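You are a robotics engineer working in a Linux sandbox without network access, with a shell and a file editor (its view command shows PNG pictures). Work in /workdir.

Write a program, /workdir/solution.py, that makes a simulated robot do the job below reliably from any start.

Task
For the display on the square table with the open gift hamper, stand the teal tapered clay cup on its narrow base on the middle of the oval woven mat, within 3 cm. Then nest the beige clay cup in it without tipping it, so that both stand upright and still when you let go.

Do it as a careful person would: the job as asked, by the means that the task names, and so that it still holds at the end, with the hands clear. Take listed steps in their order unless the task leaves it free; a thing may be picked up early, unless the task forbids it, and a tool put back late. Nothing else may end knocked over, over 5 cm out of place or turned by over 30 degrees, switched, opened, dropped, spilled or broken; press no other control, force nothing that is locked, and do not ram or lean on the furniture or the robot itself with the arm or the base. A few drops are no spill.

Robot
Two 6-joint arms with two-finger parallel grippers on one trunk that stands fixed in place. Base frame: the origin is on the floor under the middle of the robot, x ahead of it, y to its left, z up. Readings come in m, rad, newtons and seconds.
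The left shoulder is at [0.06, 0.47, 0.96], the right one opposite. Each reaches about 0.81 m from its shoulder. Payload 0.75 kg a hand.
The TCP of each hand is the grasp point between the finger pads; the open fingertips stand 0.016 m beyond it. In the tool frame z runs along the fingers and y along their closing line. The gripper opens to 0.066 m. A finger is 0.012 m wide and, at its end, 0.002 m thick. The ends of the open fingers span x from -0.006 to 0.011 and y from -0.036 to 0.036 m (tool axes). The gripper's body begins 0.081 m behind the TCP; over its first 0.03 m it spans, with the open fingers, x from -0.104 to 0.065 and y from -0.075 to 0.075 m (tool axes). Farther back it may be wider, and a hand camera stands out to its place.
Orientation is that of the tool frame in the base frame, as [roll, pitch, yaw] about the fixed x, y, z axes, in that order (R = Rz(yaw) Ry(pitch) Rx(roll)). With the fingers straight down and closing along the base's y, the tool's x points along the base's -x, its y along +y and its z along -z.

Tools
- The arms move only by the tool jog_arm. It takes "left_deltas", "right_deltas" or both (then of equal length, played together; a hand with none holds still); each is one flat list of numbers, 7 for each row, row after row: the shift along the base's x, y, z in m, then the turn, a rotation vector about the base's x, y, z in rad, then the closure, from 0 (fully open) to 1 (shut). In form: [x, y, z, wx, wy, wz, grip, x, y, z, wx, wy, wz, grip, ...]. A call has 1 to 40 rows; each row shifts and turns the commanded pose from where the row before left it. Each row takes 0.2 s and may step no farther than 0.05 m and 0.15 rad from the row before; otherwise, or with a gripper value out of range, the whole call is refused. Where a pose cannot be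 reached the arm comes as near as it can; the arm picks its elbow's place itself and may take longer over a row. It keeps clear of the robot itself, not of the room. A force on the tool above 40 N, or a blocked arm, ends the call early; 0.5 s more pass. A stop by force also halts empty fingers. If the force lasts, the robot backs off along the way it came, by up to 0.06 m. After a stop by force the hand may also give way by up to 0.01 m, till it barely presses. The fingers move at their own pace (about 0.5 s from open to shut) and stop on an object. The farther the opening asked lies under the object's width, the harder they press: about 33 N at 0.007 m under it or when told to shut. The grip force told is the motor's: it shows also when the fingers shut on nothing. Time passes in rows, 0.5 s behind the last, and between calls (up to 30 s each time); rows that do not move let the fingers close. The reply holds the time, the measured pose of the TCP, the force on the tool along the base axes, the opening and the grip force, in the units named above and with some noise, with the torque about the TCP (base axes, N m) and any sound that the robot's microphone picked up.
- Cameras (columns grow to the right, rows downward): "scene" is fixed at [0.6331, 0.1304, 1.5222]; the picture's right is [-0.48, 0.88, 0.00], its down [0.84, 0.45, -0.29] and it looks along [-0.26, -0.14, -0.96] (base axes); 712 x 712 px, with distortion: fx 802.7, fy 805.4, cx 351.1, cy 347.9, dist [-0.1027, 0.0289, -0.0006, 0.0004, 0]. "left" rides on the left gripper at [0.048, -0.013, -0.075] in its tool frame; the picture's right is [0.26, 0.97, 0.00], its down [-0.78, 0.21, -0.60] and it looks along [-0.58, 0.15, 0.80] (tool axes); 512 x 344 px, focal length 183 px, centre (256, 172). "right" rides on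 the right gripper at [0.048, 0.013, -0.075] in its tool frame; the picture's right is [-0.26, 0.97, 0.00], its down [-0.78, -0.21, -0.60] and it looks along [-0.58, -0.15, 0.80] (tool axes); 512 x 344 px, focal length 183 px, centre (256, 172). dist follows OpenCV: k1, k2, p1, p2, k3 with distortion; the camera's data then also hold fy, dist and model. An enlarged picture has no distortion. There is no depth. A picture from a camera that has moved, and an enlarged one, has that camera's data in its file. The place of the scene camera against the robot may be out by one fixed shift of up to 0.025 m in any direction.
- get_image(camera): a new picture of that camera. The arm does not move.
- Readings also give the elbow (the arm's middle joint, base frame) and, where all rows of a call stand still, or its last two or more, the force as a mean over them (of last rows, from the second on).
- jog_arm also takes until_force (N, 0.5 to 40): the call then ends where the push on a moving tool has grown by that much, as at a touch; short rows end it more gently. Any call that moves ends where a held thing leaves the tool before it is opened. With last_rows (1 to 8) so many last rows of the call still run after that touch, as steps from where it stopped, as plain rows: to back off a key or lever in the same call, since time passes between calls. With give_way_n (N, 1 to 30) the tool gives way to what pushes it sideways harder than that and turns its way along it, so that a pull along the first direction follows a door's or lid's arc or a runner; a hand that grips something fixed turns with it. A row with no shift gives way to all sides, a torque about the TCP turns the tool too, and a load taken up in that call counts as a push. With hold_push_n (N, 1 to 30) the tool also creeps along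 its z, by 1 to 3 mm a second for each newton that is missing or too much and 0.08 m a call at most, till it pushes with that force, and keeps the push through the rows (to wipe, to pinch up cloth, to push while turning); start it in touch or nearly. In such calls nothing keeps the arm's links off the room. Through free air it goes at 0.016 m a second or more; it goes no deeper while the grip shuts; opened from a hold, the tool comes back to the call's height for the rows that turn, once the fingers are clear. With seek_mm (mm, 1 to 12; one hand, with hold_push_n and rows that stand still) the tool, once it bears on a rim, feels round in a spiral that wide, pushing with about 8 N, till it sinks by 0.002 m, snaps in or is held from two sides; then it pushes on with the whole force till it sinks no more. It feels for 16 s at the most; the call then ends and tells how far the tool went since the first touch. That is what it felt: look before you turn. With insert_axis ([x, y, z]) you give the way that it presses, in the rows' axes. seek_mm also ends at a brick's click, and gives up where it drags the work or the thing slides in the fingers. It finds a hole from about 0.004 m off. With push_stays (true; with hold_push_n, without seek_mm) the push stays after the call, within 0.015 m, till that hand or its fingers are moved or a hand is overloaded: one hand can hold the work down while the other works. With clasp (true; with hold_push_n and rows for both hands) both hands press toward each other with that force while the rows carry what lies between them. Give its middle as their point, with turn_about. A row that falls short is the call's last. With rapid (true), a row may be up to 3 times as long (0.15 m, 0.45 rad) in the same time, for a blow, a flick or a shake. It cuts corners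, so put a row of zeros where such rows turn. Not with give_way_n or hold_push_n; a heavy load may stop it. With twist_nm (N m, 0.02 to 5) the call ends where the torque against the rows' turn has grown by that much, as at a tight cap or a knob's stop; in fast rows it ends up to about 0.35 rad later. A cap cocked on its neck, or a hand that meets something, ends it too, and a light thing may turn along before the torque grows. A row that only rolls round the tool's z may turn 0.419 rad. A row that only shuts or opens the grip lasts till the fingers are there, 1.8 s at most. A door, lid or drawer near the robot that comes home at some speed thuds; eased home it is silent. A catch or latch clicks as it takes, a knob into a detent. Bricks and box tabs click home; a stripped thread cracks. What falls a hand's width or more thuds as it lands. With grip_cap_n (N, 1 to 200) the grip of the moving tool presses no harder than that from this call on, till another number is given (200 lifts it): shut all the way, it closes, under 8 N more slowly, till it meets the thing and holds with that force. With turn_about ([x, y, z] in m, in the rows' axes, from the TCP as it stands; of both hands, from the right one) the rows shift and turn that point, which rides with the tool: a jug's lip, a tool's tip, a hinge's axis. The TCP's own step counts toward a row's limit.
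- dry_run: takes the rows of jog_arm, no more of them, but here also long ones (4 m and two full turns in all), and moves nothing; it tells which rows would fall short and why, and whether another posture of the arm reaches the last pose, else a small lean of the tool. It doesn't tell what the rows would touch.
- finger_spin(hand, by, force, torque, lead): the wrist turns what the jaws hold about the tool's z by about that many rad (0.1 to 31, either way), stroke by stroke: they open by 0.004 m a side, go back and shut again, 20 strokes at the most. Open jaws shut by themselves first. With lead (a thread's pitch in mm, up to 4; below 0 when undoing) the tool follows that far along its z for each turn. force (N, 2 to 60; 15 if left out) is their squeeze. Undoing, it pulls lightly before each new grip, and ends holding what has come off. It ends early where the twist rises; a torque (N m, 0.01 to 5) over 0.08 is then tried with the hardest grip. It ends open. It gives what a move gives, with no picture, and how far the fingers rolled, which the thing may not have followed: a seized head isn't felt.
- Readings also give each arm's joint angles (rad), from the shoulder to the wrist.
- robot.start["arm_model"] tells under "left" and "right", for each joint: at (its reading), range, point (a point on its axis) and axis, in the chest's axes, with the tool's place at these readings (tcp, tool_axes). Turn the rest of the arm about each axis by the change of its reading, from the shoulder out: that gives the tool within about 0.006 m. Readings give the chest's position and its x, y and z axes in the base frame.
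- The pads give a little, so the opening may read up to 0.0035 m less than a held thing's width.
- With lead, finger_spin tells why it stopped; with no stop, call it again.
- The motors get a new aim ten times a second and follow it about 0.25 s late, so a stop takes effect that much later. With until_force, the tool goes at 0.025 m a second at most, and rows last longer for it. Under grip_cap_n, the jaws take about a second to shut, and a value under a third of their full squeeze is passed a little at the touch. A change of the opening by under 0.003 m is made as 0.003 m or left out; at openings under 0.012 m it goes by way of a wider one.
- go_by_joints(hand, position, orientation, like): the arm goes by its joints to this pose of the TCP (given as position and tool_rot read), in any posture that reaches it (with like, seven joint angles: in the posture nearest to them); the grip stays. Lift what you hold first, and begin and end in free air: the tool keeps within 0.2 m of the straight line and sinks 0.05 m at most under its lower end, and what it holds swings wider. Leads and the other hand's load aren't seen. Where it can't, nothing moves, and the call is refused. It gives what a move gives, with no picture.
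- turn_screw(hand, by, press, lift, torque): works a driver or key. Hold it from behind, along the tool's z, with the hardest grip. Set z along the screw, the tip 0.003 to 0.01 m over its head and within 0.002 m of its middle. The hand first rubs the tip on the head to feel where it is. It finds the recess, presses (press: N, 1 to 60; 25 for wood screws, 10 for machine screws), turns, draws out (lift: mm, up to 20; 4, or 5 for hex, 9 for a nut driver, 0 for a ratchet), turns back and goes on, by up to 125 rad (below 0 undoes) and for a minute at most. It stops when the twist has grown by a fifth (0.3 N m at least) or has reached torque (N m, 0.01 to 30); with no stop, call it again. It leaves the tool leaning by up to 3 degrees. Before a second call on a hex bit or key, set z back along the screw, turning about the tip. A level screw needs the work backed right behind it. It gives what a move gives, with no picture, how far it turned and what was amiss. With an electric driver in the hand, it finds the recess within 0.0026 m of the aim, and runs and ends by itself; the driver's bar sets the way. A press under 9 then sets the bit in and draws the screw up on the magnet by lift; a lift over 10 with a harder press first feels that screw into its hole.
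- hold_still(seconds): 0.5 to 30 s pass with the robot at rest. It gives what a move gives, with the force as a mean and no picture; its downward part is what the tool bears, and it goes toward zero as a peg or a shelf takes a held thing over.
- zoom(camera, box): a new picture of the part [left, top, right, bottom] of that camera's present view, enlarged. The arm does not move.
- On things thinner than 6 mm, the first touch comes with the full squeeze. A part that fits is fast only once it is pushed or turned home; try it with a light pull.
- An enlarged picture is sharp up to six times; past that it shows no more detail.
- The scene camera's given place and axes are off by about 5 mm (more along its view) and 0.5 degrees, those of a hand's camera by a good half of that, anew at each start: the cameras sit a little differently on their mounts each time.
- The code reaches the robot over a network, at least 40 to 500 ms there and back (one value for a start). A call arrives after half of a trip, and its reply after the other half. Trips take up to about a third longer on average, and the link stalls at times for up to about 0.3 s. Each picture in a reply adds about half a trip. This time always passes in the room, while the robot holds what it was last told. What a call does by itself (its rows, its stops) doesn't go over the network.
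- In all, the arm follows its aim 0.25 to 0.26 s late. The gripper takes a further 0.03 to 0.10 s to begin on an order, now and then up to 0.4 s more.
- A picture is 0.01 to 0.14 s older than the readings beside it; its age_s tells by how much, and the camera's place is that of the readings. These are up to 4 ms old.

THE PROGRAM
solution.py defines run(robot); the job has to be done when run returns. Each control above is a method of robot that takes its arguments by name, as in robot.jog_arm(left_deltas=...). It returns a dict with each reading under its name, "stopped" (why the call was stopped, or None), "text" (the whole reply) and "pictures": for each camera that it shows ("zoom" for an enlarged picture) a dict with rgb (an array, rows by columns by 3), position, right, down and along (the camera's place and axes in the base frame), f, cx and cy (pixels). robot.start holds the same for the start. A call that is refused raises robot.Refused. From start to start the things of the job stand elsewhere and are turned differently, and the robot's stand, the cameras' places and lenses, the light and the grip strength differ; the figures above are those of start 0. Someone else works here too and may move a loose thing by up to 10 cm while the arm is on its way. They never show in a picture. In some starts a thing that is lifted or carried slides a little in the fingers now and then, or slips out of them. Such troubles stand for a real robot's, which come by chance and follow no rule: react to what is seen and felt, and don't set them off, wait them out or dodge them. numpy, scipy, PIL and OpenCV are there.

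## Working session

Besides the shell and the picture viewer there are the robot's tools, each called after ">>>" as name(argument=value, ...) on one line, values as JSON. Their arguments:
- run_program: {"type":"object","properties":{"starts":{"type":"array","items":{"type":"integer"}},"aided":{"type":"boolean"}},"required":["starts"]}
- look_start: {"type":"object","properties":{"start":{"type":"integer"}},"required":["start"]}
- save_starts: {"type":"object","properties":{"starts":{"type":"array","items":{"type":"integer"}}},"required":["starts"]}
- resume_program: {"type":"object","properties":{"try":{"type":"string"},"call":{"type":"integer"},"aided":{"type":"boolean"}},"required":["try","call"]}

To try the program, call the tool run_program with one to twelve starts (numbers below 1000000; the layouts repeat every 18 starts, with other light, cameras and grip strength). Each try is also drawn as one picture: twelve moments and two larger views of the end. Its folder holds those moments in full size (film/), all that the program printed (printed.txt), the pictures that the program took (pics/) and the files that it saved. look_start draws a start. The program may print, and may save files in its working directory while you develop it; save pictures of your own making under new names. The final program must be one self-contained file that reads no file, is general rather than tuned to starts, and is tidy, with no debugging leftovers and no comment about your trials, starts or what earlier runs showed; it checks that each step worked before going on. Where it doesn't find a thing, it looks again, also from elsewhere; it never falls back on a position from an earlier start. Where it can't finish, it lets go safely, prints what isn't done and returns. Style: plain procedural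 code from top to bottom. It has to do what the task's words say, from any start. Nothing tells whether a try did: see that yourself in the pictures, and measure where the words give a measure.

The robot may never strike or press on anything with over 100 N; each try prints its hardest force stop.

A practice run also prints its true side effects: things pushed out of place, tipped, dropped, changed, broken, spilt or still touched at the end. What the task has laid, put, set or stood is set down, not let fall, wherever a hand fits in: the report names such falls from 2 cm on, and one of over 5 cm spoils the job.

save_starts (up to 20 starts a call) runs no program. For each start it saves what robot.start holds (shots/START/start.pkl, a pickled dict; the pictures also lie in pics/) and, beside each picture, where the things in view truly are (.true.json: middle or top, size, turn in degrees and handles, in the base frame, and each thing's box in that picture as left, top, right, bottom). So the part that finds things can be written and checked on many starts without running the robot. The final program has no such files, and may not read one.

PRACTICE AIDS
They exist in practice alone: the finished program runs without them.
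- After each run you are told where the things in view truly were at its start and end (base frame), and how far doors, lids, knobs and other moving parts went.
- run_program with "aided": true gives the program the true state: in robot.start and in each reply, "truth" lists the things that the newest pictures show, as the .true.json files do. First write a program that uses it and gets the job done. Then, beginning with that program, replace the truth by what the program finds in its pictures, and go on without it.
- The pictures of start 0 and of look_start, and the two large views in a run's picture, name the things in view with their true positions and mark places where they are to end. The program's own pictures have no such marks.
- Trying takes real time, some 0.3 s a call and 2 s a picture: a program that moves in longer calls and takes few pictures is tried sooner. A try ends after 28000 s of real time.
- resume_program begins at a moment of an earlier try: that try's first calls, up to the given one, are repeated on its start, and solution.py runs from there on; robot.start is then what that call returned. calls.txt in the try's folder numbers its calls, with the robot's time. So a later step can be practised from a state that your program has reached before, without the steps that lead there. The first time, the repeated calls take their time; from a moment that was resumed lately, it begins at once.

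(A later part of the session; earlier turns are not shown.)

>>> run_program(starts=[201,202,203,204,205,206,207,208,209,210,211,212])

```text
start 201: the program ran to its end; ended at 366 s after 248 calls; force stops 0; side effects: none; picture: runs/027_start201/film.png
truly, at the start (base frame, m): clay cup middle [0.54, -0.492, 0.661], turned -180.0 degrees; oval woven mat middle [0.318, -0.51, 0.623], turned 180.0 degrees; clay cup middle [0.203, -0.674, 0.661], turned 9.0 degrees; incense box middle [0.225, -0.757, 0.737], turned 172.0 degrees; snack jar middle [0.359, -0.711, 0.726], turned 169.0 degrees; spice jar middle [0.432, -0.718, 0.725], turned 161.0 degrees; agarbatti stick middle [0.221, -0.537, 0.712], turned -180.0 degrees; incense box middle [0.491, -0.699, 0.756], turned -160.0 degrees; hamper lid middle [0.517, -0.776, 0.763], turned -147.0 degrees; snack jar middle [0.46, -0.633, 0.718], turned 153.0 degrees; incense holder middle [0.212, -0.537, 0.641], turned 180.0 degrees; hamper insert middle [0.453, -0.677, 0.654], turned -147.0 degrees; hamper box middle [0.468, -0.7, 0.672], turned -147.0 degrees
truly, at the end (base frame, m): clay cup middle [0.331, -0.521, 0.667], turned 92.0 degrees; oval woven mat middle [0.318, -0.51, 0.623], turned 180.0 degrees; clay cup middle [0.33, -0.522, 0.704], turned -52.0 degrees; agarbatti stick middle [0.221, -0.537, 0.712], turned 180.0 degrees
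Done: the cups stand nested on the middle of the mat.

start 202: the program ran to its end; ended at 250 s after 228 calls; force stops 0; side effects: none; picture: runs/027_start202/film.png
truly, at the start (base frame, m): clay cup middle [0.597, 0.158, 0.661], turned 55.0 degrees; oval woven mat middle [0.465, -0.015, 0.623], turned -135.0 degrees; clay cup middle [0.498, -0.202, 0.661], turned -127.0 degrees; agarbatti stick middle [0.416, -0.103, 0.712], turned -135.0 degrees; incense box middle [0.574, -0.256, 0.737], turned -143.0 degrees; snack jar middle [0.667, 0.075, 0.717], turned -170.0 degrees; incense holder middle [0.409, -0.11, 0.641], turned -135.0 degrees; snack jar middle [0.637, -0.128, 0.726], turned -146.0 degrees; snack jar middle [0.653, -0.002, 0.718], turned -162.0 degrees; snack jar middle [0.732, 0.041, 0.736], turned -178.0 degrees; incense box middle [0.722, -0.027, 0.756], turned -115.0 degrees; spice jar middle [0.693, -0.082, 0.725], turned -154.0 degrees; hamper insert middle [0.679, -0.038, 0.654], turned -102.0 degrees; hamper box middle [0.706, -0.044, 0.672], turned -102.0 degrees; hamper lid middle [0.794, -0.063, 0.763], turned -102.0 degrees
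truly, at the end (base frame, m): clay cup middle [0.477, -0.023, 0.667], turned 57.0 degrees; oval woven mat middle [0.465, -0.015, 0.623], turned -135.0 degrees; clay cup middle [0.477, -0.023, 0.702], turned 165.0 degrees; agarbatti stick middle [0.416, -0.103, 0.712], turned -135.0 degrees; incense holder middle [0.41, -0.11, 0.641], turned -135.0 degrees
Done: the cups stand nested on the middle of the mat.

start 203: the program ran to its end; ended at 315 s after 294 calls; force stops 0; side effects: none; picture: runs/027_start203/film.png
truly, at the start (base frame, m): clay cup middle [0.59, 0.189, 0.661], turned -27.0 degrees; oval woven mat middle [0.452, -0.002, 0.623], turned -135.0 degrees; clay cup middle [0.497, -0.18, 0.661], turned 27.0 degrees; agarbatti stick middle [0.402, -0.09, 0.712], turned -135.0 degrees; incense holder middle [0.396, -0.096, 0.641], turned -135.0 degrees; incense box middle [0.561, -0.243, 0.737], turned -143.0 degrees; snack jar middle [0.654, 0.088, 0.717], turned -170.0 degrees; snack jar middle [0.64, 0.011, 0.718], turned -162.0 degrees; snack jar middle [0.623, -0.115, 0.726], turned -146.0 degrees; snack jar middle [0.718, 0.054, 0.736], turned -178.0 degrees; incense box middle [0.708, -0.013, 0.756], turned -115.0 degrees; spice jar middle [0.679, -0.068, 0.725], turned -154.0 degrees
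truly, at the end (base frame, m): clay cup middle [0.455, 0.001, 0.667], turned -4.0 degrees; oval woven mat middle [0.452, -0.002, 0.623], turned -135.0 degrees; clay cup middle [0.455, 0.001, 0.701], turned 68.0 degrees; agarbatti stick middle [0.402, -0.09, 0.712], turned -135.0 degrees; incense holder middle [0.396, -0.096, 0.641], turned -135.0 degrees
Done: the cups stand nested on the middle of the mat.

start 204: the program ran to its end; ended at 208 s after 165 calls; force stops 0; side effects: none; picture: runs/027_start204/film.png
truly, at the start (base frame, m): clay cup middle [0.3, 0.709, 0.661], turned -90.0 degrees; oval woven mat middle [0.318, 0.487, 0.623], turned -90.0 degrees; clay cup middle [0.468, 0.373, 0.661], turned 66.0 degrees; agarbatti stick middle [0.345, 0.39, 0.712], turned -90.0 degrees; snack jar middle [0.519, 0.528, 0.726], turned -101.0 degrees; incense box middle [0.565, 0.394, 0.737], turned -98.0 degrees; snack jar middle [0.441, 0.629, 0.718], turned -117.0 degrees; spice jar middle [0.526, 0.601, 0.725], turned -109.0 degrees; incense box middle [0.507, 0.66, 0.756], turned -70.0 degrees; incense holder middle [0.345, 0.381, 0.641], turned -90.0 degrees; snack jar middle [0.397, 0.694, 0.717], turned -125.0 degrees; snack jar middle [0.467, 0.715, 0.736], turned -133.0 degrees; hamper lid middle [0.584, 0.686, 0.763], turned -57.0 degrees; hamper insert middle [0.485, 0.622, 0.654], turned -57.0 degrees; hamper box middle [0.508, 0.637, 0.672], turned -57.0 degrees
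truly, at the end (base frame, m): clay cup middle [0.319, 0.491, 0.667], turned -135.0 degrees; oval woven mat middle [0.319, 0.487, 0.623], turned -90.0 degrees; clay cup middle [0.319, 0.491, 0.702], turned 81.0 degrees; agarbatti stick middle [0.346, 0.39, 0.712], turned -90.0 degrees; incense holder middle [0.346, 0.381, 0.641], turned -90.0 degrees
Done: the cups stand nested on the middle of the mat.

start 205: the program ran to its end; ended at 165 s after 130 calls; force stops 0; side effects: none; picture: runs/027_start205/film.png
truly, at the start (base frame, m): clay cup middle [0.573, 0.219, 0.661], turned -135.0 degrees; oval woven mat middle [0.428, 0.049, 0.623], turned -135.0 degrees; clay cup middle [0.473, -0.135, 0.661], turned 128.0 degrees; agarbatti stick middle [0.379, -0.038, 0.712], turned -135.0 degrees; incense box middle [0.537, -0.191, 0.737], turned -143.0 degrees; snack jar middle [0.6, -0.063, 0.726], turned -146.0 degrees; incense holder middle [0.373, -0.045, 0.641], turned -135.0 degrees; spice jar middle [0.656, -0.017, 0.725], turned -154.0 degrees; snack jar middle [0.616, 0.063, 0.718], turned -162.0 degrees; incense box middle [0.685, 0.038, 0.756], turned -115.0 degrees; snack jar middle [0.631, 0.14, 0.717], turned -170.0 degrees; hamper insert middle [0.643, 0.027, 0.654], turned -102.0 degrees; hamper lid middle [0.758, 0.002, 0.763], turned -102.0 degrees; snack jar middle [0.695, 0.106, 0.736], turned -178.0 degrees; hamper box middle [0.669, 0.021, 0.672], turned -102.0 degrees
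truly, at the end (base frame, m): clay cup middle [0.434, 0.056, 0.667], turned -133.0 degrees; oval woven mat middle [0.429, 0.05, 0.623], turned -135.0 degrees; clay cup middle [0.434, 0.056, 0.702], turned 155.0 degrees; agarbatti stick middle [0.379, -0.038, 0.712], turned -135.0 degrees
Done: the cups stand nested on the middle of the mat.

start 206: the program ran to its end; ended at 219 s after 169 calls; force stops 1, the hardest at 40 N; side effects: none; picture: runs/027_start206/film.png
truly, at the start (base frame, m): clay cup middle [0.597, 0.167, 0.661], turned -135.0 degrees; oval woven mat middle [0.453, -0.003, 0.623], turned -135.0 degrees; clay cup middle [0.49, -0.189, 0.661], turned -66.0 degrees; incense box middle [0.561, -0.243, 0.737], turned -143.0 degrees; agarbatti stick middle [0.403, -0.091, 0.712], turned -135.0 degrees; snack jar middle [0.624, -0.116, 0.726], turned -146.0 degrees; incense holder middle [0.397, -0.097, 0.641], turned -135.0 degrees; spice jar middle [0.68, -0.069, 0.725], turned -154.0 degrees; snack jar middle [0.641, 0.011, 0.718], turned -162.0 degrees; incense box middle [0.709, -0.014, 0.756], turned -115.0 degrees; hamper insert middle [0.667, -0.026, 0.654], turned -102.0 degrees; hamper lid middle [0.782, -0.05, 0.763], turned -102.0 degrees; hamper box middle [0.693, -0.031, 0.672], turned -102.0 degrees; snack jar middle [0.655, 0.087, 0.717], turned -170.0 degrees; snack jar middle [0.719, 0.053, 0.736], turned -178.0 degrees; display table middle [0.604, -0.069, 0.31], turned -135.0 degrees
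truly, at the end (base frame, m): clay cup middle [0.459, -0.007, 0.667], turned -113.0 degrees; oval woven mat middle [0.453, -0.003, 0.623], turned -135.0 degrees; clay cup middle [0.459, -0.007, 0.702], turned -113.0 degrees; agarbatti stick middle [0.403, -0.091, 0.712], turned -135.0 degrees; incense holder middle [0.397, -0.097, 0.641], turned -135.0 degrees
Done: the cups stand nested on the middle of the mat.

start 207: the program ran to its end; ended at 180 s after 111 calls; force stops 0; side effects: none; picture: runs/027_start207/film.png
truly, at the start (base frame, m): clay cup middle [0.621, 0.222, 0.661], turned 128.0 degrees; oval woven mat middle [0.468, 0.018, 0.623], turned -135.0 degrees; clay cup middle [0.511, -0.187, 0.661], turned -135.0 degrees; agarbatti stick middle [0.419, -0.069, 0.712], turned -135.0 degrees; snack jar middle [0.67, 0.109, 0.717], turned -170.0 degrees; incense holder middle [0.412, -0.076, 0.641], turned -135.0 degrees; incense box middle [0.577, -0.222, 0.737], turned -143.0 degrees; snack jar middle [0.656, 0.032, 0.718], turned -162.0 degrees; snack jar middle [0.639, -0.094, 0.726], turned -146.0 degrees; snack jar middle [0.735, 0.075, 0.736], turned -178.0 degrees; incense box middle [0.724, 0.007, 0.756], turned -115.0 degrees; spice jar middle [0.695, -0.048, 0.725], turned -154.0 degrees
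truly, at the end (base frame, m): clay cup middle [0.468, 0.013, 0.667], turned 91.0 degrees; oval woven mat middle [0.468, 0.018, 0.623], turned -135.0 degrees; clay cup middle [0.468, 0.013, 0.702], turned -89.0 degrees; agarbatti stick middle [0.419, -0.069, 0.712], turned -135.0 degrees
Done: the cups stand nested on the middle of the mat.

start 208: the program ran to its end; ended at 176 s after 142 calls; force stops 0; side effects: none; picture: runs/027_start208/film.png
truly, at the start (base frame, m): clay cup middle [0.599, 0.204, 0.661], turned 128.0 degrees; oval woven mat middle [0.465, 0.015, 0.623], turned -135.0 degrees; clay cup middle [0.511, -0.162, 0.661], turned -29.0 degrees; agarbatti stick middle [0.415, -0.073, 0.712], turned -135.0 degrees; incense holder middle [0.409, -0.079, 0.641], turned -135.0 degrees; incense box middle [0.573, -0.226, 0.737], turned -143.0 degrees; snack jar middle [0.636, -0.098, 0.726], turned -146.0 degrees; snack jar middle [0.667, 0.105, 0.717], turned -170.0 degrees; snack jar middle [0.653, 0.028, 0.718], turned -162.0 degrees
truly, at the end (base frame, m): clay cup middle [0.469, 0.015, 0.667], turned 122.0 degrees; oval woven mat middle [0.465, 0.015, 0.623], turned -135.0 degrees; clay cup middle [0.468, 0.015, 0.702], turned -94.0 degrees; agarbatti stick middle [0.415, -0.073, 0.712], turned -135.0 degrees
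Done: the cups stand nested on the middle of the mat.

start 209: the program ran to its end; ended at 301 s after 267 calls; force stops 0; side effects: none; picture: runs/027_start209/film.png
truly, at the start (base frame, m): clay cup middle [0.61, 0.206, 0.661], turned 59.0 degrees; oval woven mat middle [0.465, 0.015, 0.623], turned -135.0 degrees; clay cup middle [0.484, -0.179, 0.661], turned 150.0 degrees; agarbatti stick middle [0.415, -0.073, 0.712], turned -135.0 degrees; snack jar middle [0.667, 0.105, 0.717], turned -170.0 degrees; incense box middle [0.573, -0.226, 0.737], turned -143.0 degrees; snack jar middle [0.653, 0.028, 0.718], turned -162.0 degrees; incense holder middle [0.409, -0.079, 0.641], turned -135.0 degrees; snack jar middle [0.731, 0.071, 0.736], turned -178.0 degrees; snack jar middle [0.636, -0.098, 0.726], turned -146.0 degrees; incense box middle [0.721, 0.004, 0.756], turned -115.0 degrees; spice jar middle [0.692, -0.052, 0.725], turned -154.0 degrees
truly, at the end (base frame, m): clay cup middle [0.474, 0.019, 0.667], turned 80.0 degrees; oval woven mat middle [0.464, 0.015, 0.623], turned -135.0 degrees; clay cup middle [0.473, 0.019, 0.702], turned 116.0 degrees; agarbatti stick middle [0.415, -0.073, 0.712], turned -135.0 degrees
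Done: the cups stand nested on the middle of the mat.

start 210: the program ran to its end; ended at 165 s after 130 calls; force stops 0; side effects: none; picture: runs/027_start210/film.png
truly, at the start (base frame, m): clay cup middle [0.571, 0.192, 0.661], turned -135.0 degrees; oval woven mat middle [0.427, 0.023, 0.623], turned -135.0 degrees; clay cup middle [0.453, -0.169, 0.661], turned -130.0 degrees; agarbatti stick middle [0.378, -0.065, 0.712], turned -135.0 degrees; incense box middle [0.536, -0.218, 0.737], turned -143.0 degrees; snack jar middle [0.629, 0.113, 0.717], turned -170.0 degrees; incense holder middle [0.371, -0.071, 0.641], turned -135.0 degrees; snack jar middle [0.598, -0.09, 0.726], turned -146.0 degrees; snack jar middle [0.615, 0.036, 0.718], turned -162.0 degrees; snack jar middle [0.694, 0.079, 0.736], turned -178.0 degrees; incense box middle [0.683, 0.011, 0.756], turned -115.0 degrees; spice jar middle [0.654, -0.044, 0.725], turned -154.0 degrees
truly, at the end (base frame, m): clay cup middle [0.425, 0.014, 0.667], turned -138.0 degrees; oval woven mat middle [0.427, 0.023, 0.623], turned -135.0 degrees; clay cup middle [0.426, 0.014, 0.702], turned -102.0 degrees; agarbatti stick middle [0.378, -0.065, 0.712], turned -135.0 degrees
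Done: the cups stand nested on the middle of the mat.

start 211: the program ran to its end; ended at 164 s after 117 calls; force stops 0; side effects: none; picture: runs/027_start211/film.png
truly, at the start (base frame, m): clay cup middle [0.579, 0.226, 0.661], turned -135.0 degrees; oval woven mat middle [0.435, 0.056, 0.623], turned -135.0 degrees; clay cup middle [0.45, -0.146, 0.661], turned 124.0 degrees; agarbatti stick middle [0.385, -0.032, 0.712], turned -135.0 degrees; incense box middle [0.544, -0.185, 0.737], turned -143.0 degrees; snack jar middle [0.637, 0.146, 0.717], turned -170.0 degrees; incense holder middle [0.379, -0.038, 0.641], turned -135.0 degrees; snack jar middle [0.606, -0.057, 0.726], turned -146.0 degrees; snack jar middle [0.623, 0.069, 0.718], turned -162.0 degrees; snack jar middle [0.701, 0.112, 0.736], turned -178.0 degrees; incense box middle [0.691, 0.045, 0.756], turned -115.0 degrees; spice jar middle [0.662, -0.011, 0.725], turned -154.0 degrees
truly, at the end (base frame, m): clay cup middle [0.439, 0.059, 0.667], turned -132.0 degrees; oval woven mat middle [0.435, 0.056, 0.623], turned -135.0 degrees; clay cup middle [0.439, 0.059, 0.702], turned 156.0 degrees; agarbatti stick middle [0.385, -0.032, 0.712], turned -135.0 degrees
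Done: the cups stand nested on the middle of the mat.

start 212: the program ran to its end; ended at 205 s after 134 calls; force stops 0; side effects: none; picture: runs/027_start212/film.png
truly, at the start (base frame, m): clay cup middle [0.576, 0.223, 0.661], turned 54.0 degrees; oval woven mat middle [0.426, 0.024, 0.623], turned -135.0 degrees; clay cup middle [0.462, -0.148, 0.661], turned -45.0 degrees; agarbatti stick middle [0.376, -0.064, 0.712], turned -135.0 degrees; snack jar middle [0.628, 0.114, 0.717], turned -170.0 degrees; snack jar middle [0.692, 0.08, 0.736], turned -178.0 degrees; snack jar middle [0.614, 0.038, 0.718], turned -162.0 degrees; incense holder middle [0.37, -0.07, 0.641], turned -135.0 degrees; incense box middle [0.535, -0.216, 0.737], turned -143.0 degrees; incense box middle [0.682, 0.013, 0.756], turned -115.0 degrees; snack jar middle [0.597, -0.089, 0.726], turned -146.0 degrees; hamper insert middle [0.64, 0.001, 0.654], turned -102.0 degrees; spice jar middle [0.653, -0.042, 0.725], turned -154.0 degrees
truly, at the end (base frame, m): clay cup middle [0.428, 0.014, 0.667], turned 45.0 degrees; oval woven mat middle [0.426, 0.024, 0.623], turned -135.0 degrees; clay cup middle [0.428, 0.014, 0.701], turned -99.0 degrees; agarbatti stick middle [0.377, -0.063, 0.712], turned -135.0 degrees; incense holder middle [0.37, -0.07, 0.641], turned -135.0 degrees
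Done: the cups stand nested on the middle of the mat.
```

>>> run_program(starts=[213,214,215,216,217,218,219,220,221,222,223,224])

```text
start 213: the program ran to its end; ended at 223 s after 151 calls; force stops 0; side effects: none; picture: runs/028_start213/film.png
truly, at the start (base frame, m): clay cup middle [0.555, 0.197, 0.661], turned 34.0 degrees; oval woven mat middle [0.431, 0.019, 0.623], turned -135.0 degrees; clay cup middle [0.461, -0.17, 0.661], turned 94.0 degrees; agarbatti stick middle [0.381, -0.069, 0.712], turned -135.0 degrees; incense box middle [0.54, -0.221, 0.737], turned -143.0 degrees; snack jar middle [0.633, 0.109, 0.717], turned -170.0 degrees; incense holder middle [0.375, -0.075, 0.641], turned -135.0 degrees; snack jar middle [0.602, -0.094, 0.726], turned -146.0 degrees; snack jar middle [0.619, 0.033, 0.718], turned -162.0 degrees; snack jar middle [0.697, 0.075, 0.736], turned -178.0 degrees; incense box middle [0.687, 0.008, 0.756], turned -115.0 degrees; spice jar middle [0.658, -0.047, 0.725], turned -154.0 degrees
truly, at the end (base frame, m): clay cup middle [0.432, 0.028, 0.667], turned 34.0 degrees; oval woven mat middle [0.431, 0.019, 0.623], turned -135.0 degrees; clay cup middle [0.432, 0.028, 0.702], turned 142.0 degrees; agarbatti stick middle [0.381, -0.068, 0.712], turned -135.0 degrees
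Done: the cups stand nested on the middle of the mat.

start 214: the program ran to its end; ended at 304 s after 306 calls; force stops 0; side effects: none; picture: runs/028_start214/film.png
truly, at the start (base frame, m): clay cup middle [0.621, 0.197, 0.661], turned -135.0 degrees; oval woven mat middle [0.477, 0.027, 0.623], turned -135.0 degrees; clay cup middle [0.491, -0.177, 0.661], turned -49.0 degrees; agarbatti stick middle [0.427, -0.061, 0.712], turned -135.0 degrees; snack jar middle [0.679, 0.117, 0.717], turned -170.0 degrees; snack jar middle [0.665, 0.041, 0.718], turned -162.0 degrees; incense box middle [0.586, -0.213, 0.737], turned -143.0 degrees; incense holder middle [0.421, -0.067, 0.641], turned -135.0 degrees; snack jar middle [0.743, 0.083, 0.736], turned -178.0 degrees; incense box middle [0.733, 0.016, 0.756], turned -115.0 degrees; snack jar middle [0.648, -0.086, 0.726], turned -146.0 degrees; spice jar middle [0.704, -0.039, 0.725], turned -154.0 degrees; hamper insert middle [0.691, 0.004, 0.654], turned -102.0 degrees; hamper box middle [0.717, -0.001, 0.672], turned -102.0 degrees
truly, at the end (base frame, m): clay cup middle [0.489, 0.032, 0.667], turned -147.0 degrees; oval woven mat middle [0.478, 0.028, 0.623], turned -135.0 degrees; clay cup middle [0.489, 0.032, 0.703], turned -75.0 degrees; agarbatti stick middle [0.429, -0.06, 0.712], turned -135.0 degrees
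Done: the cups stand nested on the middle of the mat.

start 215: the program ran to its end; ended at 132 s after 99 calls; force stops 0; side effects: none; picture: runs/028_start215/film.png
truly, at the start (base frame, m): clay cup middle [0.625, 0.205, 0.661], turned 30.0 degrees; oval woven mat middle [0.496, 0.024, 0.623], turned -135.0 degrees; clay cup middle [0.528, -0.16, 0.661], turned 33.0 degrees; agarbatti stick middle [0.447, -0.064, 0.712], turned -135.0 degrees; snack jar middle [0.699, 0.114, 0.717], turned -170.0 degrees; snack jar middle [0.684, 0.038, 0.718], turned -162.0 degrees; incense box middle [0.605, -0.216, 0.737], turned -143.0 degrees; incense holder middle [0.441, -0.07, 0.641], turned -135.0 degrees; snack jar middle [0.763, 0.08, 0.736], turned -178.0 degrees; incense box middle [0.753, 0.013, 0.756], turned -115.0 degrees; snack jar middle [0.668, -0.089, 0.726], turned -146.0 degrees
truly, at the end (base frame, m): clay cup middle [0.503, 0.026, 0.667], turned -5.0 degrees; oval woven mat middle [0.497, 0.024, 0.623], turned -135.0 degrees; clay cup middle [0.504, 0.026, 0.703], turned -5.0 degrees; agarbatti stick middle [0.447, -0.064, 0.712], turned -135.0 degrees
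Done: the cups stand nested on the middle of the mat.

start 216: the program ran to its end; ended at 175 s after 126 calls; force stops 0; side effects: none; picture: runs/028_start216/film.png
truly, at the start (base frame, m): clay cup middle [0.587, 0.177, 0.661], turned -135.0 degrees; oval woven mat middle [0.443, 0.007, 0.623], turned -135.0 degrees; clay cup middle [0.486, -0.17, 0.661], turned 137.0 degrees; agarbatti stick middle [0.393, -0.081, 0.712], turned -135.0 degrees; incense box middle [0.552, -0.233, 0.737], turned -143.0 degrees; snack jar middle [0.614, -0.106, 0.726], turned -146.0 degrees; incense holder middle [0.387, -0.087, 0.641], turned -135.0 degrees; spice jar middle [0.67, -0.059, 0.725], turned -154.0 degrees; snack jar middle [0.631, 0.021, 0.718], turned -162.0 degrees; snack jar middle [0.645, 0.097, 0.717], turned -170.0 degrees; incense box middle [0.699, -0.004, 0.756], turned -115.0 degrees; hamper insert middle [0.657, -0.016, 0.654], turned -102.0 degrees; snack jar middle [0.709, 0.063, 0.736], turned -178.0 degrees; hamper lid middle [0.772, -0.04, 0.763], turned -102.0 degrees; hamper box middle [0.683, -0.021, 0.672], turned -102.0 degrees
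truly, at the end (base frame, m): clay cup middle [0.447, 0.004, 0.667], turned -146.0 degrees; oval woven mat middle [0.443, 0.007, 0.623], turned -135.0 degrees; clay cup middle [0.447, 0.004, 0.701], turned 70.0 degrees; agarbatti stick middle [0.393, -0.08, 0.712], turned -135.0 degrees; incense holder middle [0.387, -0.087, 0.641], turned -135.0 degrees
Done: the cups stand nested on the middle of the mat.

start 217: the program ran to its end; ended at 469 s after 305 calls; force stops 5, the hardest at 40 N; side effects: none; picture: runs/028_start217/film.png
truly, at the start (base frame, m): clay cup middle [0.62, 0.214, 0.661], turned -135.0 degrees; oval woven mat middle [0.476, 0.045, 0.623], turned -135.0 degrees; clay cup middle [0.496, -0.158, 0.661], turned -49.0 degrees; agarbatti stick middle [0.426, -0.043, 0.712], turned -135.0 degrees; incense box middle [0.585, -0.196, 0.737], turned -143.0 degrees; incense holder middle [0.42, -0.049, 0.641], turned -135.0 degrees; snack jar middle [0.647, -0.068, 0.726], turned -146.0 degrees; spice jar middle [0.703, -0.022, 0.725], turned -154.0 degrees; snack jar middle [0.664, 0.058, 0.718], turned -162.0 degrees; snack jar middle [0.678, 0.135, 0.717], turned -170.0 degrees; incense box middle [0.732, 0.033, 0.756], turned -115.0 degrees
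truly, at the end (base frame, m): clay cup middle [0.48, 0.034, 0.667], turned -136.0 degrees; oval woven mat middle [0.476, 0.045, 0.623], turned -135.0 degrees; clay cup middle [0.48, 0.035, 0.703], turned -100.0 degrees; agarbatti stick middle [0.426, -0.043, 0.712], turned -135.0 degrees
Done: the cups stand nested on the middle of the mat.

start 218: the program ran to its end; ended at 365 s after 333 calls; force stops 0; side effects: none; picture: runs/028_start218/film.png
truly, at the start (base frame, m): clay cup middle [0.573, 0.22, 0.661], turned -135.0 degrees; oval woven mat middle [0.429, 0.05, 0.623], turned -135.0 degrees; clay cup middle [0.458, -0.145, 0.661], turned -142.0 degrees; agarbatti stick middle [0.38, -0.037, 0.712], turned -135.0 degrees; incense holder middle [0.373, -0.044, 0.641], turned -135.0 degrees; incense box middle [0.538, -0.19, 0.737], turned -143.0 degrees; snack jar middle [0.631, 0.141, 0.717], turned -170.0 degrees; snack jar middle [0.601, -0.062, 0.726], turned -146.0 degrees; snack jar middle [0.617, 0.064, 0.718], turned -162.0 degrees; snack jar middle [0.696, 0.106, 0.736], turned -178.0 degrees; incense box middle [0.686, 0.039, 0.756], turned -115.0 degrees; spice jar middle [0.656, -0.016, 0.725], turned -154.0 degrees
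truly, at the end (base frame, m): clay cup middle [0.435, 0.027, 0.667], turned -129.0 degrees; oval woven mat middle [0.429, 0.05, 0.623], turned -135.0 degrees; clay cup middle [0.434, 0.027, 0.702], turned -129.0 degrees; agarbatti stick middle [0.38, -0.038, 0.712], turned -135.0 degrees; incense holder middle [0.373, -0.044, 0.641], turned -135.0 degrees
Done: the cups stand nested on the middle of the mat.

start 219: the program ran to its end; ended at 315 s after 251 calls; force stops 0; side effects: none; picture: runs/028_start219/film.png
truly, at the start (base frame, m): clay cup middle [0.54, -0.492, 0.661], turned -180.0 degrees; oval woven mat middle [0.318, -0.51, 0.623], turned 180.0 degrees; clay cup middle [0.203, -0.674, 0.661], turned 9.0 degrees; agarbatti stick middle [0.221, -0.537, 0.712], turned -180.0 degrees; incense holder middle [0.212, -0.537, 0.641], turned 180.0 degrees; snack jar middle [0.46, -0.633, 0.718], turned 153.0 degrees; snack jar middle [0.525, -0.589, 0.717], turned 145.0 degrees; snack jar middle [0.359, -0.711, 0.726], turned 169.0 degrees; incense box middle [0.491, -0.699, 0.756], turned -160.0 degrees; incense box middle [0.225, -0.757, 0.737], turned 172.0 degrees; spice jar middle [0.432, -0.718, 0.725], turned 161.0 degrees
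truly, at the end (base frame, m): clay cup middle [0.311, -0.51, 0.667], turned 159.0 degrees; oval woven mat middle [0.318, -0.51, 0.623], turned -180.0 degrees; clay cup middle [0.311, -0.51, 0.702], turned 15.0 degrees; agarbatti stick middle [0.221, -0.537, 0.712], turned -180.0 degrees
Done: the cups stand nested on the middle of the mat.

start 220: the program ran to its end; ended at 295 s after 227 calls; force stops 0; side effects: none; picture: runs/028_start220/film.png
truly, at the start (base frame, m): clay cup middle [0.597, 0.158, 0.661], turned 55.0 degrees; oval woven mat middle [0.465, -0.015, 0.623], turned -135.0 degrees; clay cup middle [0.498, -0.202, 0.661], turned -127.0 degrees; agarbatti stick middle [0.416, -0.103, 0.712], turned -135.0 degrees; incense box middle [0.574, -0.256, 0.737], turned -143.0 degrees; incense holder middle [0.409, -0.11, 0.641], turned -135.0 degrees; snack jar middle [0.637, -0.128, 0.726], turned -146.0 degrees; spice jar middle [0.693, -0.082, 0.725], turned -154.0 degrees; snack jar middle [0.653, -0.002, 0.718], turned -162.0 degrees; incense box middle [0.722, -0.027, 0.756], turned -115.0 degrees; snack jar middle [0.667, 0.075, 0.717], turned -170.0 degrees
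truly, at the end (base frame, m): clay cup middle [0.48, -0.011, 0.667], turned 72.0 degrees; oval woven mat middle [0.465, -0.015, 0.623], turned -135.0 degrees; clay cup middle [0.48, -0.011, 0.701], turned 180.0 degrees; agarbatti stick middle [0.416, -0.103, 0.712], turned -135.0 degrees; incense holder middle [0.41, -0.109, 0.641], turned -135.0 degrees
Done: the cups stand nested on the middle of the mat.

start 221: the program ran to its end; ended at 341 s after 280 calls; force stops 0; side effects: none; picture: runs/028_start221/film.png
truly, at the start (base frame, m): clay cup middle [0.59, 0.189, 0.661], turned -27.0 degrees; oval woven mat middle [0.452, -0.002, 0.623], turned -135.0 degrees; clay cup middle [0.497, -0.18, 0.661], turned 27.0 degrees; agarbatti stick middle [0.402, -0.09, 0.712], turned -135.0 degrees; incense box middle [0.561, -0.243, 0.737], turned -143.0 degrees; snack jar middle [0.623, -0.115, 0.726], turned -146.0 degrees; incense holder middle [0.396, -0.096, 0.641], turned -135.0 degrees; spice jar middle [0.679, -0.068, 0.725], turned -154.0 degrees; snack jar middle [0.64, 0.011, 0.718], turned -162.0 degrees; snack jar middle [0.654, 0.088, 0.717], turned -170.0 degrees; incense box middle [0.708, -0.013, 0.756], turned -115.0 degrees; hamper insert middle [0.666, -0.025, 0.654], turned -102.0 degrees; snack jar middle [0.718, 0.054, 0.736], turned -178.0 degrees; hamper lid middle [0.781, -0.049, 0.763], turned -102.0 degrees; hamper box middle [0.692, -0.03, 0.672], turned -102.0 degrees
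truly, at the end (base frame, m): clay cup middle [0.464, 0.008, 0.667], turned -1.0 degrees; oval woven mat middle [0.452, -0.002, 0.623], turned -135.0 degrees; clay cup middle [0.464, 0.008, 0.701], turned 71.0 degrees; agarbatti stick middle [0.403, -0.09, 0.712], turned -135.0 degrees
Done: the cups stand nested on the middle of the mat.

start 222: the program ran to its end; ended at 218 s after 162 calls; force stops 1, the hardest at 40 N; side effects: none; picture: runs/028_start222/film.png
truly, at the start (base frame, m): clay cup middle [0.3, 0.709, 0.661], turned -90.0 degrees; oval woven mat middle [0.318, 0.487, 0.623], turned -90.0 degrees; clay cup middle [0.468, 0.373, 0.661], turned 66.0 degrees; snack jar middle [0.519, 0.528, 0.726], turned -101.0 degrees; incense box middle [0.565, 0.394, 0.737], turned -98.0 degrees; snack jar middle [0.441, 0.629, 0.718], turned -117.0 degrees; spice jar middle [0.526, 0.601, 0.725], turned -109.0 degrees; incense holder middle [0.345, 0.381, 0.641], turned -90.0 degrees; incense box middle [0.507, 0.66, 0.756], turned -70.0 degrees; snack jar middle [0.397, 0.694, 0.717], turned -125.0 degrees; hamper insert middle [0.485, 0.622, 0.654], turned -57.0 degrees; snack jar middle [0.467, 0.715, 0.736], turned -133.0 degrees; hamper lid middle [0.584, 0.686, 0.763], turned -57.0 degrees; hamper box middle [0.508, 0.637, 0.672], turned -57.0 degrees; display table middle [0.472, 0.547, 0.31], turned -90.0 degrees
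truly, at the end (base frame, m): clay cup middle [0.322, 0.488, 0.667], turned -143.0 degrees; oval woven mat middle [0.319, 0.487, 0.623], turned -90.0 degrees; clay cup middle [0.322, 0.487, 0.702], turned 73.0 degrees; agarbatti stick middle [0.345, 0.39, 0.712], turned -90.0 degrees; incense holder middle [0.346, 0.381, 0.641], turned -90.0 degrees
Done: the cups stand nested on the middle of the mat.

start 223: the program ran to its end; ended at 160 s after 116 calls; force stops 0; side effects: none; picture: runs/028_start223/film.png
truly, at the start (base frame, m): clay cup middle [0.573, 0.219, 0.661], turned -135.0 degrees; oval woven mat middle [0.428, 0.049, 0.623], turned -135.0 degrees; clay cup middle [0.473, -0.135, 0.661], turned 128.0 degrees; agarbatti stick middle [0.379, -0.038, 0.712], turned -135.0 degrees; incense holder middle [0.373, -0.045, 0.641], turned -135.0 degrees; snack jar middle [0.631, 0.14, 0.717], turned -170.0 degrees; snack jar middle [0.616, 0.063, 0.718], turned -162.0 degrees; incense box middle [0.537, -0.191, 0.737], turned -143.0 degrees; snack jar middle [0.695, 0.106, 0.736], turned -178.0 degrees; snack jar middle [0.6, -0.063, 0.726], turned -146.0 degrees; incense box middle [0.685, 0.038, 0.756], turned -115.0 degrees; spice jar middle [0.656, -0.017, 0.725], turned -154.0 degrees; hamper insert middle [0.643, 0.027, 0.654], turned -102.0 degrees; hamper lid middle [0.758, 0.002, 0.763], turned -102.0 degrees; hamper box middle [0.669, 0.021, 0.672], turned -102.0 degrees
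truly, at the end (base frame, m): clay cup middle [0.432, 0.046, 0.667], turned -138.0 degrees; oval woven mat middle [0.429, 0.049, 0.623], turned -135.0 degrees; clay cup middle [0.432, 0.047, 0.702], turned 150.0 degrees; agarbatti stick middle [0.379, -0.038, 0.712], turned -135.0 degrees
Done: the cups stand nested on the middle of the mat.

start 224: the program ran to its end; ended at 254 s after 169 calls; force stops 0; side effects: none; picture: runs/028_start224/film.png
truly, at the start (base frame, m): clay cup middle [0.597, 0.167, 0.661], turned -135.0 degrees; oval woven mat middle [0.453, -0.003, 0.623], turned -135.0 degrees; clay cup middle [0.49, -0.189, 0.661], turned -66.0 degrees; agarbatti stick middle [0.403, -0.091, 0.712], turned -135.0 degrees; incense box middle [0.561, -0.243, 0.737], turned -143.0 degrees; incense holder middle [0.397, -0.097, 0.641], turned -135.0 degrees; snack jar middle [0.655, 0.087, 0.717], turned -170.0 degrees; snack jar middle [0.641, 0.011, 0.718], turned -162.0 degrees; snack jar middle [0.624, -0.116, 0.726], turned -146.0 degrees; snack jar middle [0.719, 0.053, 0.736], turned -178.0 degrees; incense box middle [0.709, -0.014, 0.756], turned -115.0 degrees; spice jar middle [0.68, -0.069, 0.725], turned -154.0 degrees; hamper insert middle [0.667, -0.026, 0.654], turned -102.0 degrees
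truly, at the end (base frame, m): clay cup middle [0.458, 0.008, 0.667], turned -142.0 degrees; oval woven mat middle [0.453, -0.003, 0.623], turned -135.0 degrees; clay cup middle [0.458, 0.008, 0.702], turned -34.0 degrees; agarbatti stick middle [0.403, -0.09, 0.712], turned -135.0 degrees
Done: the cups stand nested on the middle of the mat.
```

```bash
cd /workdir && bash -c 'cmp solution.py runs/028_start224/solution.py && cmp solution.py runs/027_start201/solution.py && echo same'; head -5 runs/028_start217/calls.txt | cut -c1-300; grep -il "stop\|left the\|thud" runs/02[78]_*/calls.txt; grep -ih "stop\|thud\|left the" runs/02[78]_*/calls.txt | cut -c1-200 | head -20; python - <<'E'
import cv2,glob,numpy as np
ims=[]
for d in sorted(glob.glob('runs/02[78]_start*')):
    z=sorted(glob.glob(d+'/pics/*_zoom.png'))[-1]
    im=cv2.resize(cv2.imread(z),(260,260),interpolation=cv2.INTER_AREA); cv2.putText(im,d[-3:],(6,20),0,0.6,(255,255,255),2); ims.append(im)
cv2.imwrite('view/z.png',np.vstack([np.hstack(ims[k:k+6]) for k in range(0,24,6)]))
E
for d in runs/02[78]_start*; do echo -n "${d: -3}:$(ls $d/pics/*_scene.png | wc -l) "; done
```

```text
same
1 4.8 s jog_arm
2 9.2 s jog_arm
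3 9.6 s get_image
4 12.0 s zoom
5 13.4 s zoom
201:7 202:4 203:5 204:4 205:4 206:5 207:5 208:4 209:4 210:4 211:5 212:5 213:5 214:4 215:4 216:4 217:6 218:6 219:5 220:4 221:5 222:5 223:5 224:5 
```

View /workdir/view/z.png

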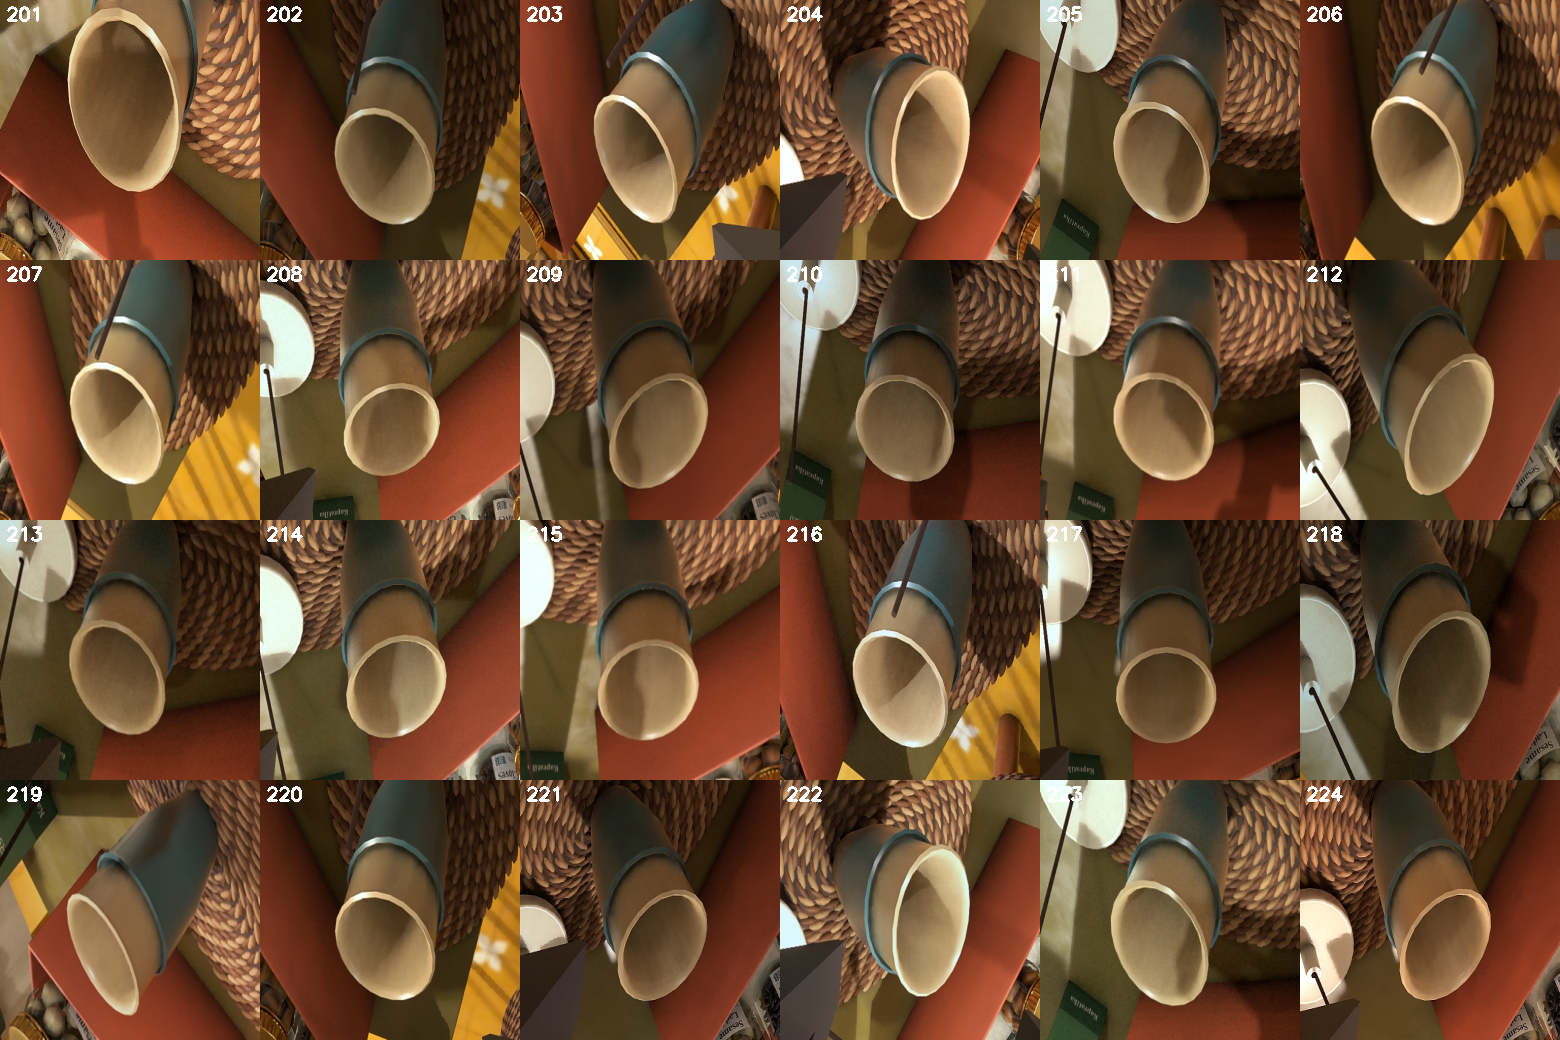

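```bash
cd /workdir && ls runs/028_start217/pics | head -8 && cat runs/028_start217/pics/*_scene.json | head -30 | cut -c1-400 | head -12; python - <<'E'
import glob,os,re
for d in sorted(glob.glob('runs/02[78]_start*')):
    fs=sorted(os.path.basename(f)[:-4] for f in glob.glob(d+'/pics/*.png'))
    s=''.join({'scene':'|','zoom':'','left':'l','right':'r'}[f.split('_')[1]] for f in fs)
    print(d[-3:],' | '.join('%s%d'%(''.join(sorted(set(p))),len(p)) for p in s.split('|')[2:] if p))
E
```

```text
000_left.json
000_left.png
000_right.json
000_right.png
000_scene.json
000_scene.png
004_scene.json
004_scene.png
{"position": [0.6587, -0.1687, 1.5191], "right": [0.8245, 0.5658, 0.0], "down": [0.517, -0.7534, -0.4064], "along": [-0.23, 0.3351, -0.9137], "f": 715.6, "cx": 351.1, "cy": 347.9, "fy": 718.1, "dist": [-0.1027, 0.0289, -0.0006, 0.0004, 0], "model": "radial", "age_s": 0.056}{"position": [0.6587, -0.1687, 1.5191], "right": [0.8245, 0.5658, 0.0], "down": [0.517, -0.7534, -0.4064], "along": [-0.23, 0.
201 r9 | r5 | r16 | lr9 | lr9 | r1
202 l10 | r21 | r1
203 l10 | r3 | r25 | r1
204 l10 | l19 | l1
205 l10 | r15 | l1
206 l9 | r4 | r17 | r1
207 l3 | l10 | r13 | r1
208 l10 | r15 | l1
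209 l9 | r24 | l1
210 l10 | r16 | l1
211 l11 | r2 | r13 | l1
212 l9 | r3 | r15 | l1
213 l11 | r3 | r15 | l1
214 l10 | r25 | l1
215 l9 | r13 | l1
216 l10 | r15 | r1
217 l3 | l9 | r13 | r24 | l1
218 l9 | r4 | r23 | lr9 | l1
219 r11 | r17 | r13 | lr2
220 l10 | r22 | r1
221 l4 | l10 | r24 | l1
222 l4 | l9 | l17 | l1
223 l10 | r3 | r13 | l1
224 l3 | l9 | r18 | l1
```

View /workdir/runs/028_start217/film.png

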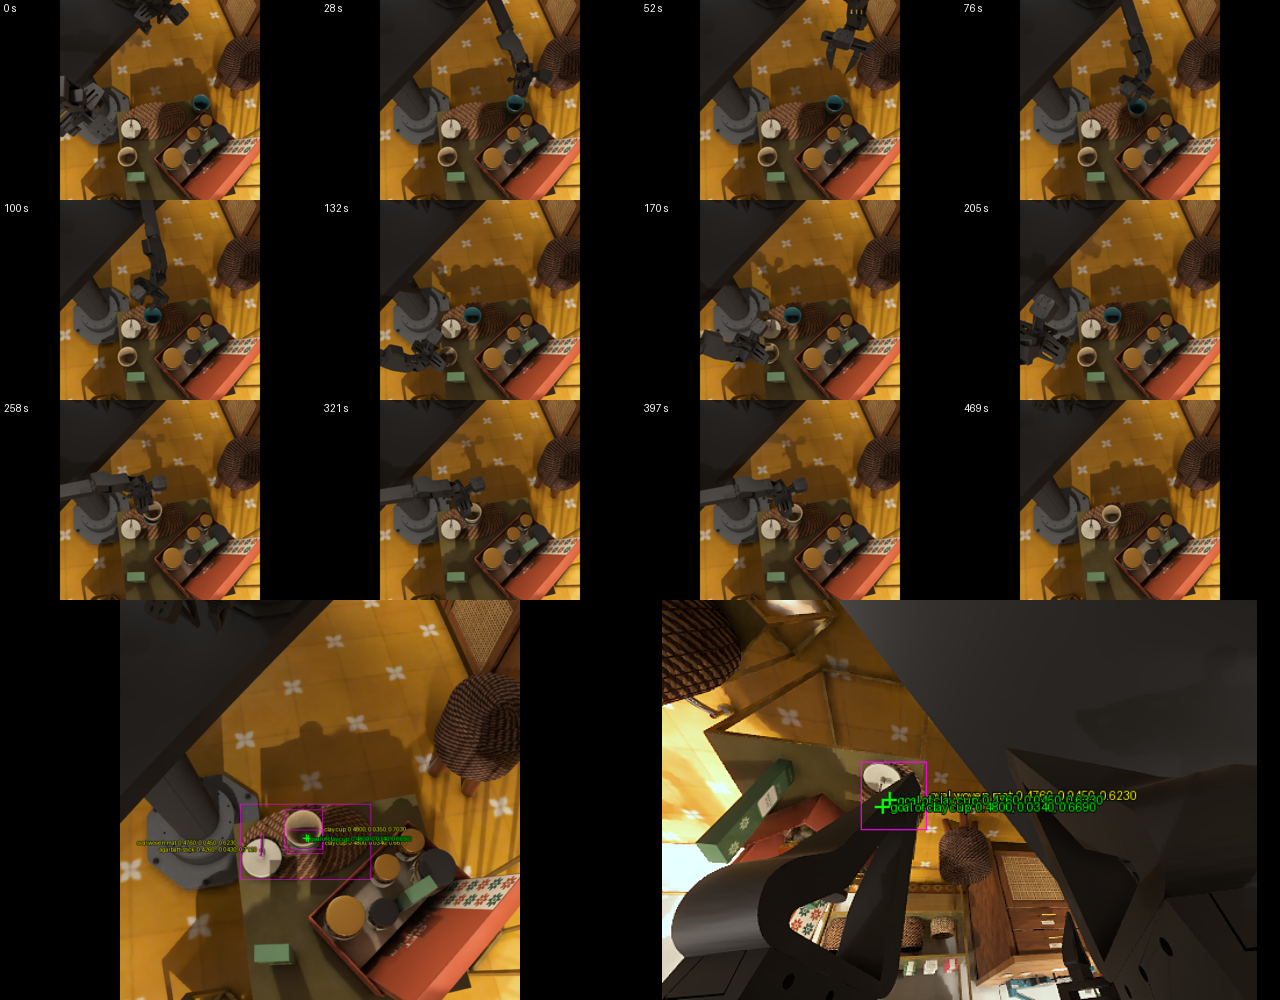

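View /workdir/runs/028_start219/film.png

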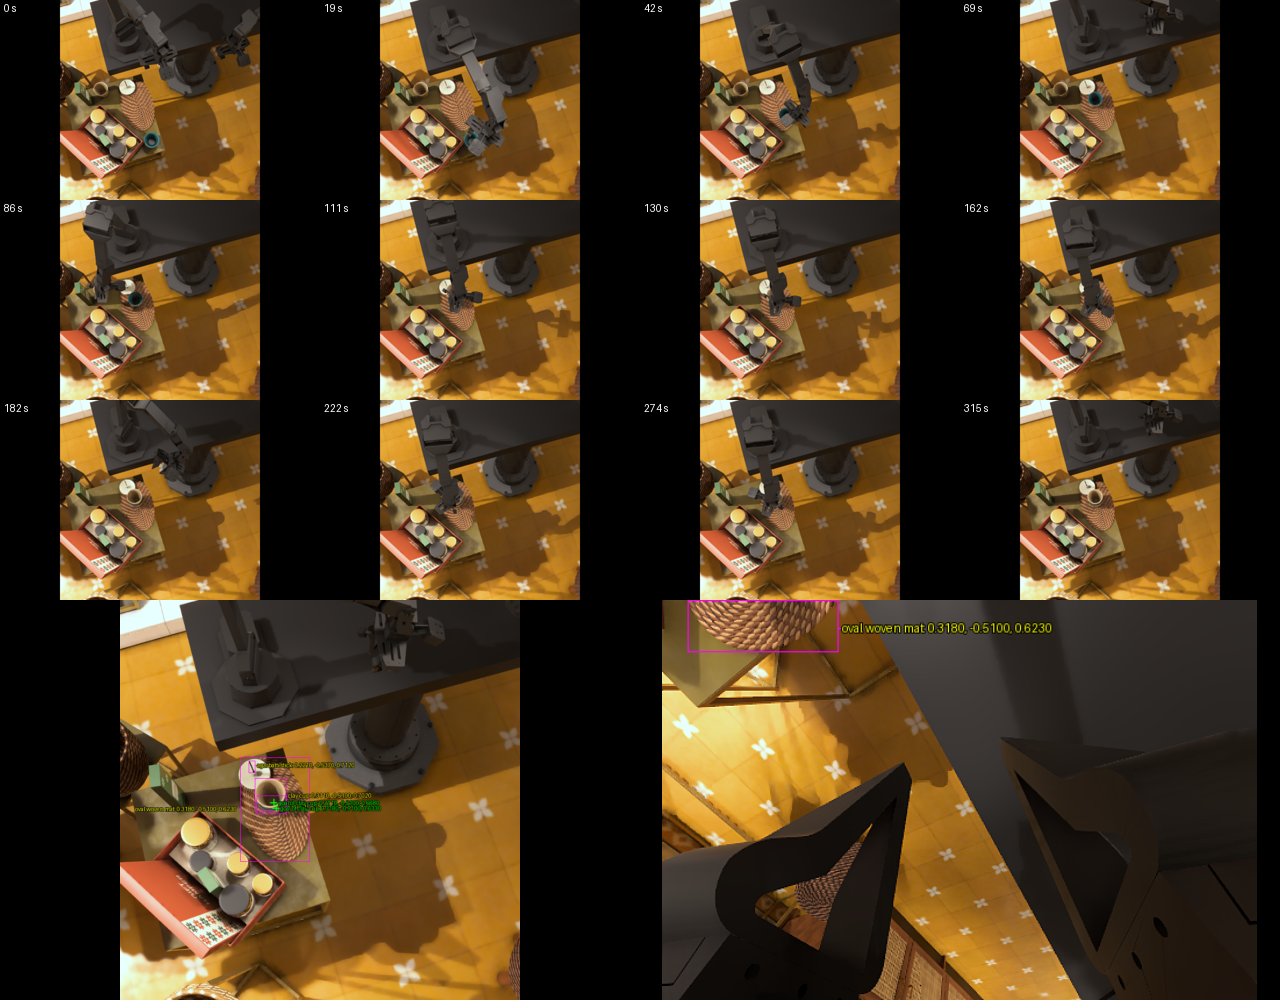

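```bash
cd /workdir && python - <<'E'
import glob,os,cv2,numpy as np
rows=[]
for s,seg in ((219,1),(217,2)):
    fs=sorted(glob.glob(f'runs/028_start{s}/pics/*.png')); k=-2; sel=[]
    for f in fs:
        if 'scene' in f: k+=1
        elif 'zoom' not in f and k==seg: sel.append(f)
    sel=sel[-12:]
    ims=[cv2.resize(cv2.imread(f),(256,172),interpolation=cv2.INTER_AREA) for f in sel]
    for im,f in zip(ims,sel): cv2.putText(im,f'{s} '+os.path.basename(f)[:3],(4,16),0,0.5,(255,255,255),1)
    rows+= [np.hstack(ims[:6]),np.hstack(ims[6:])]
cv2.imwrite('view/z.png',np.vstack(rows))
E
```

```text
(no output)
```

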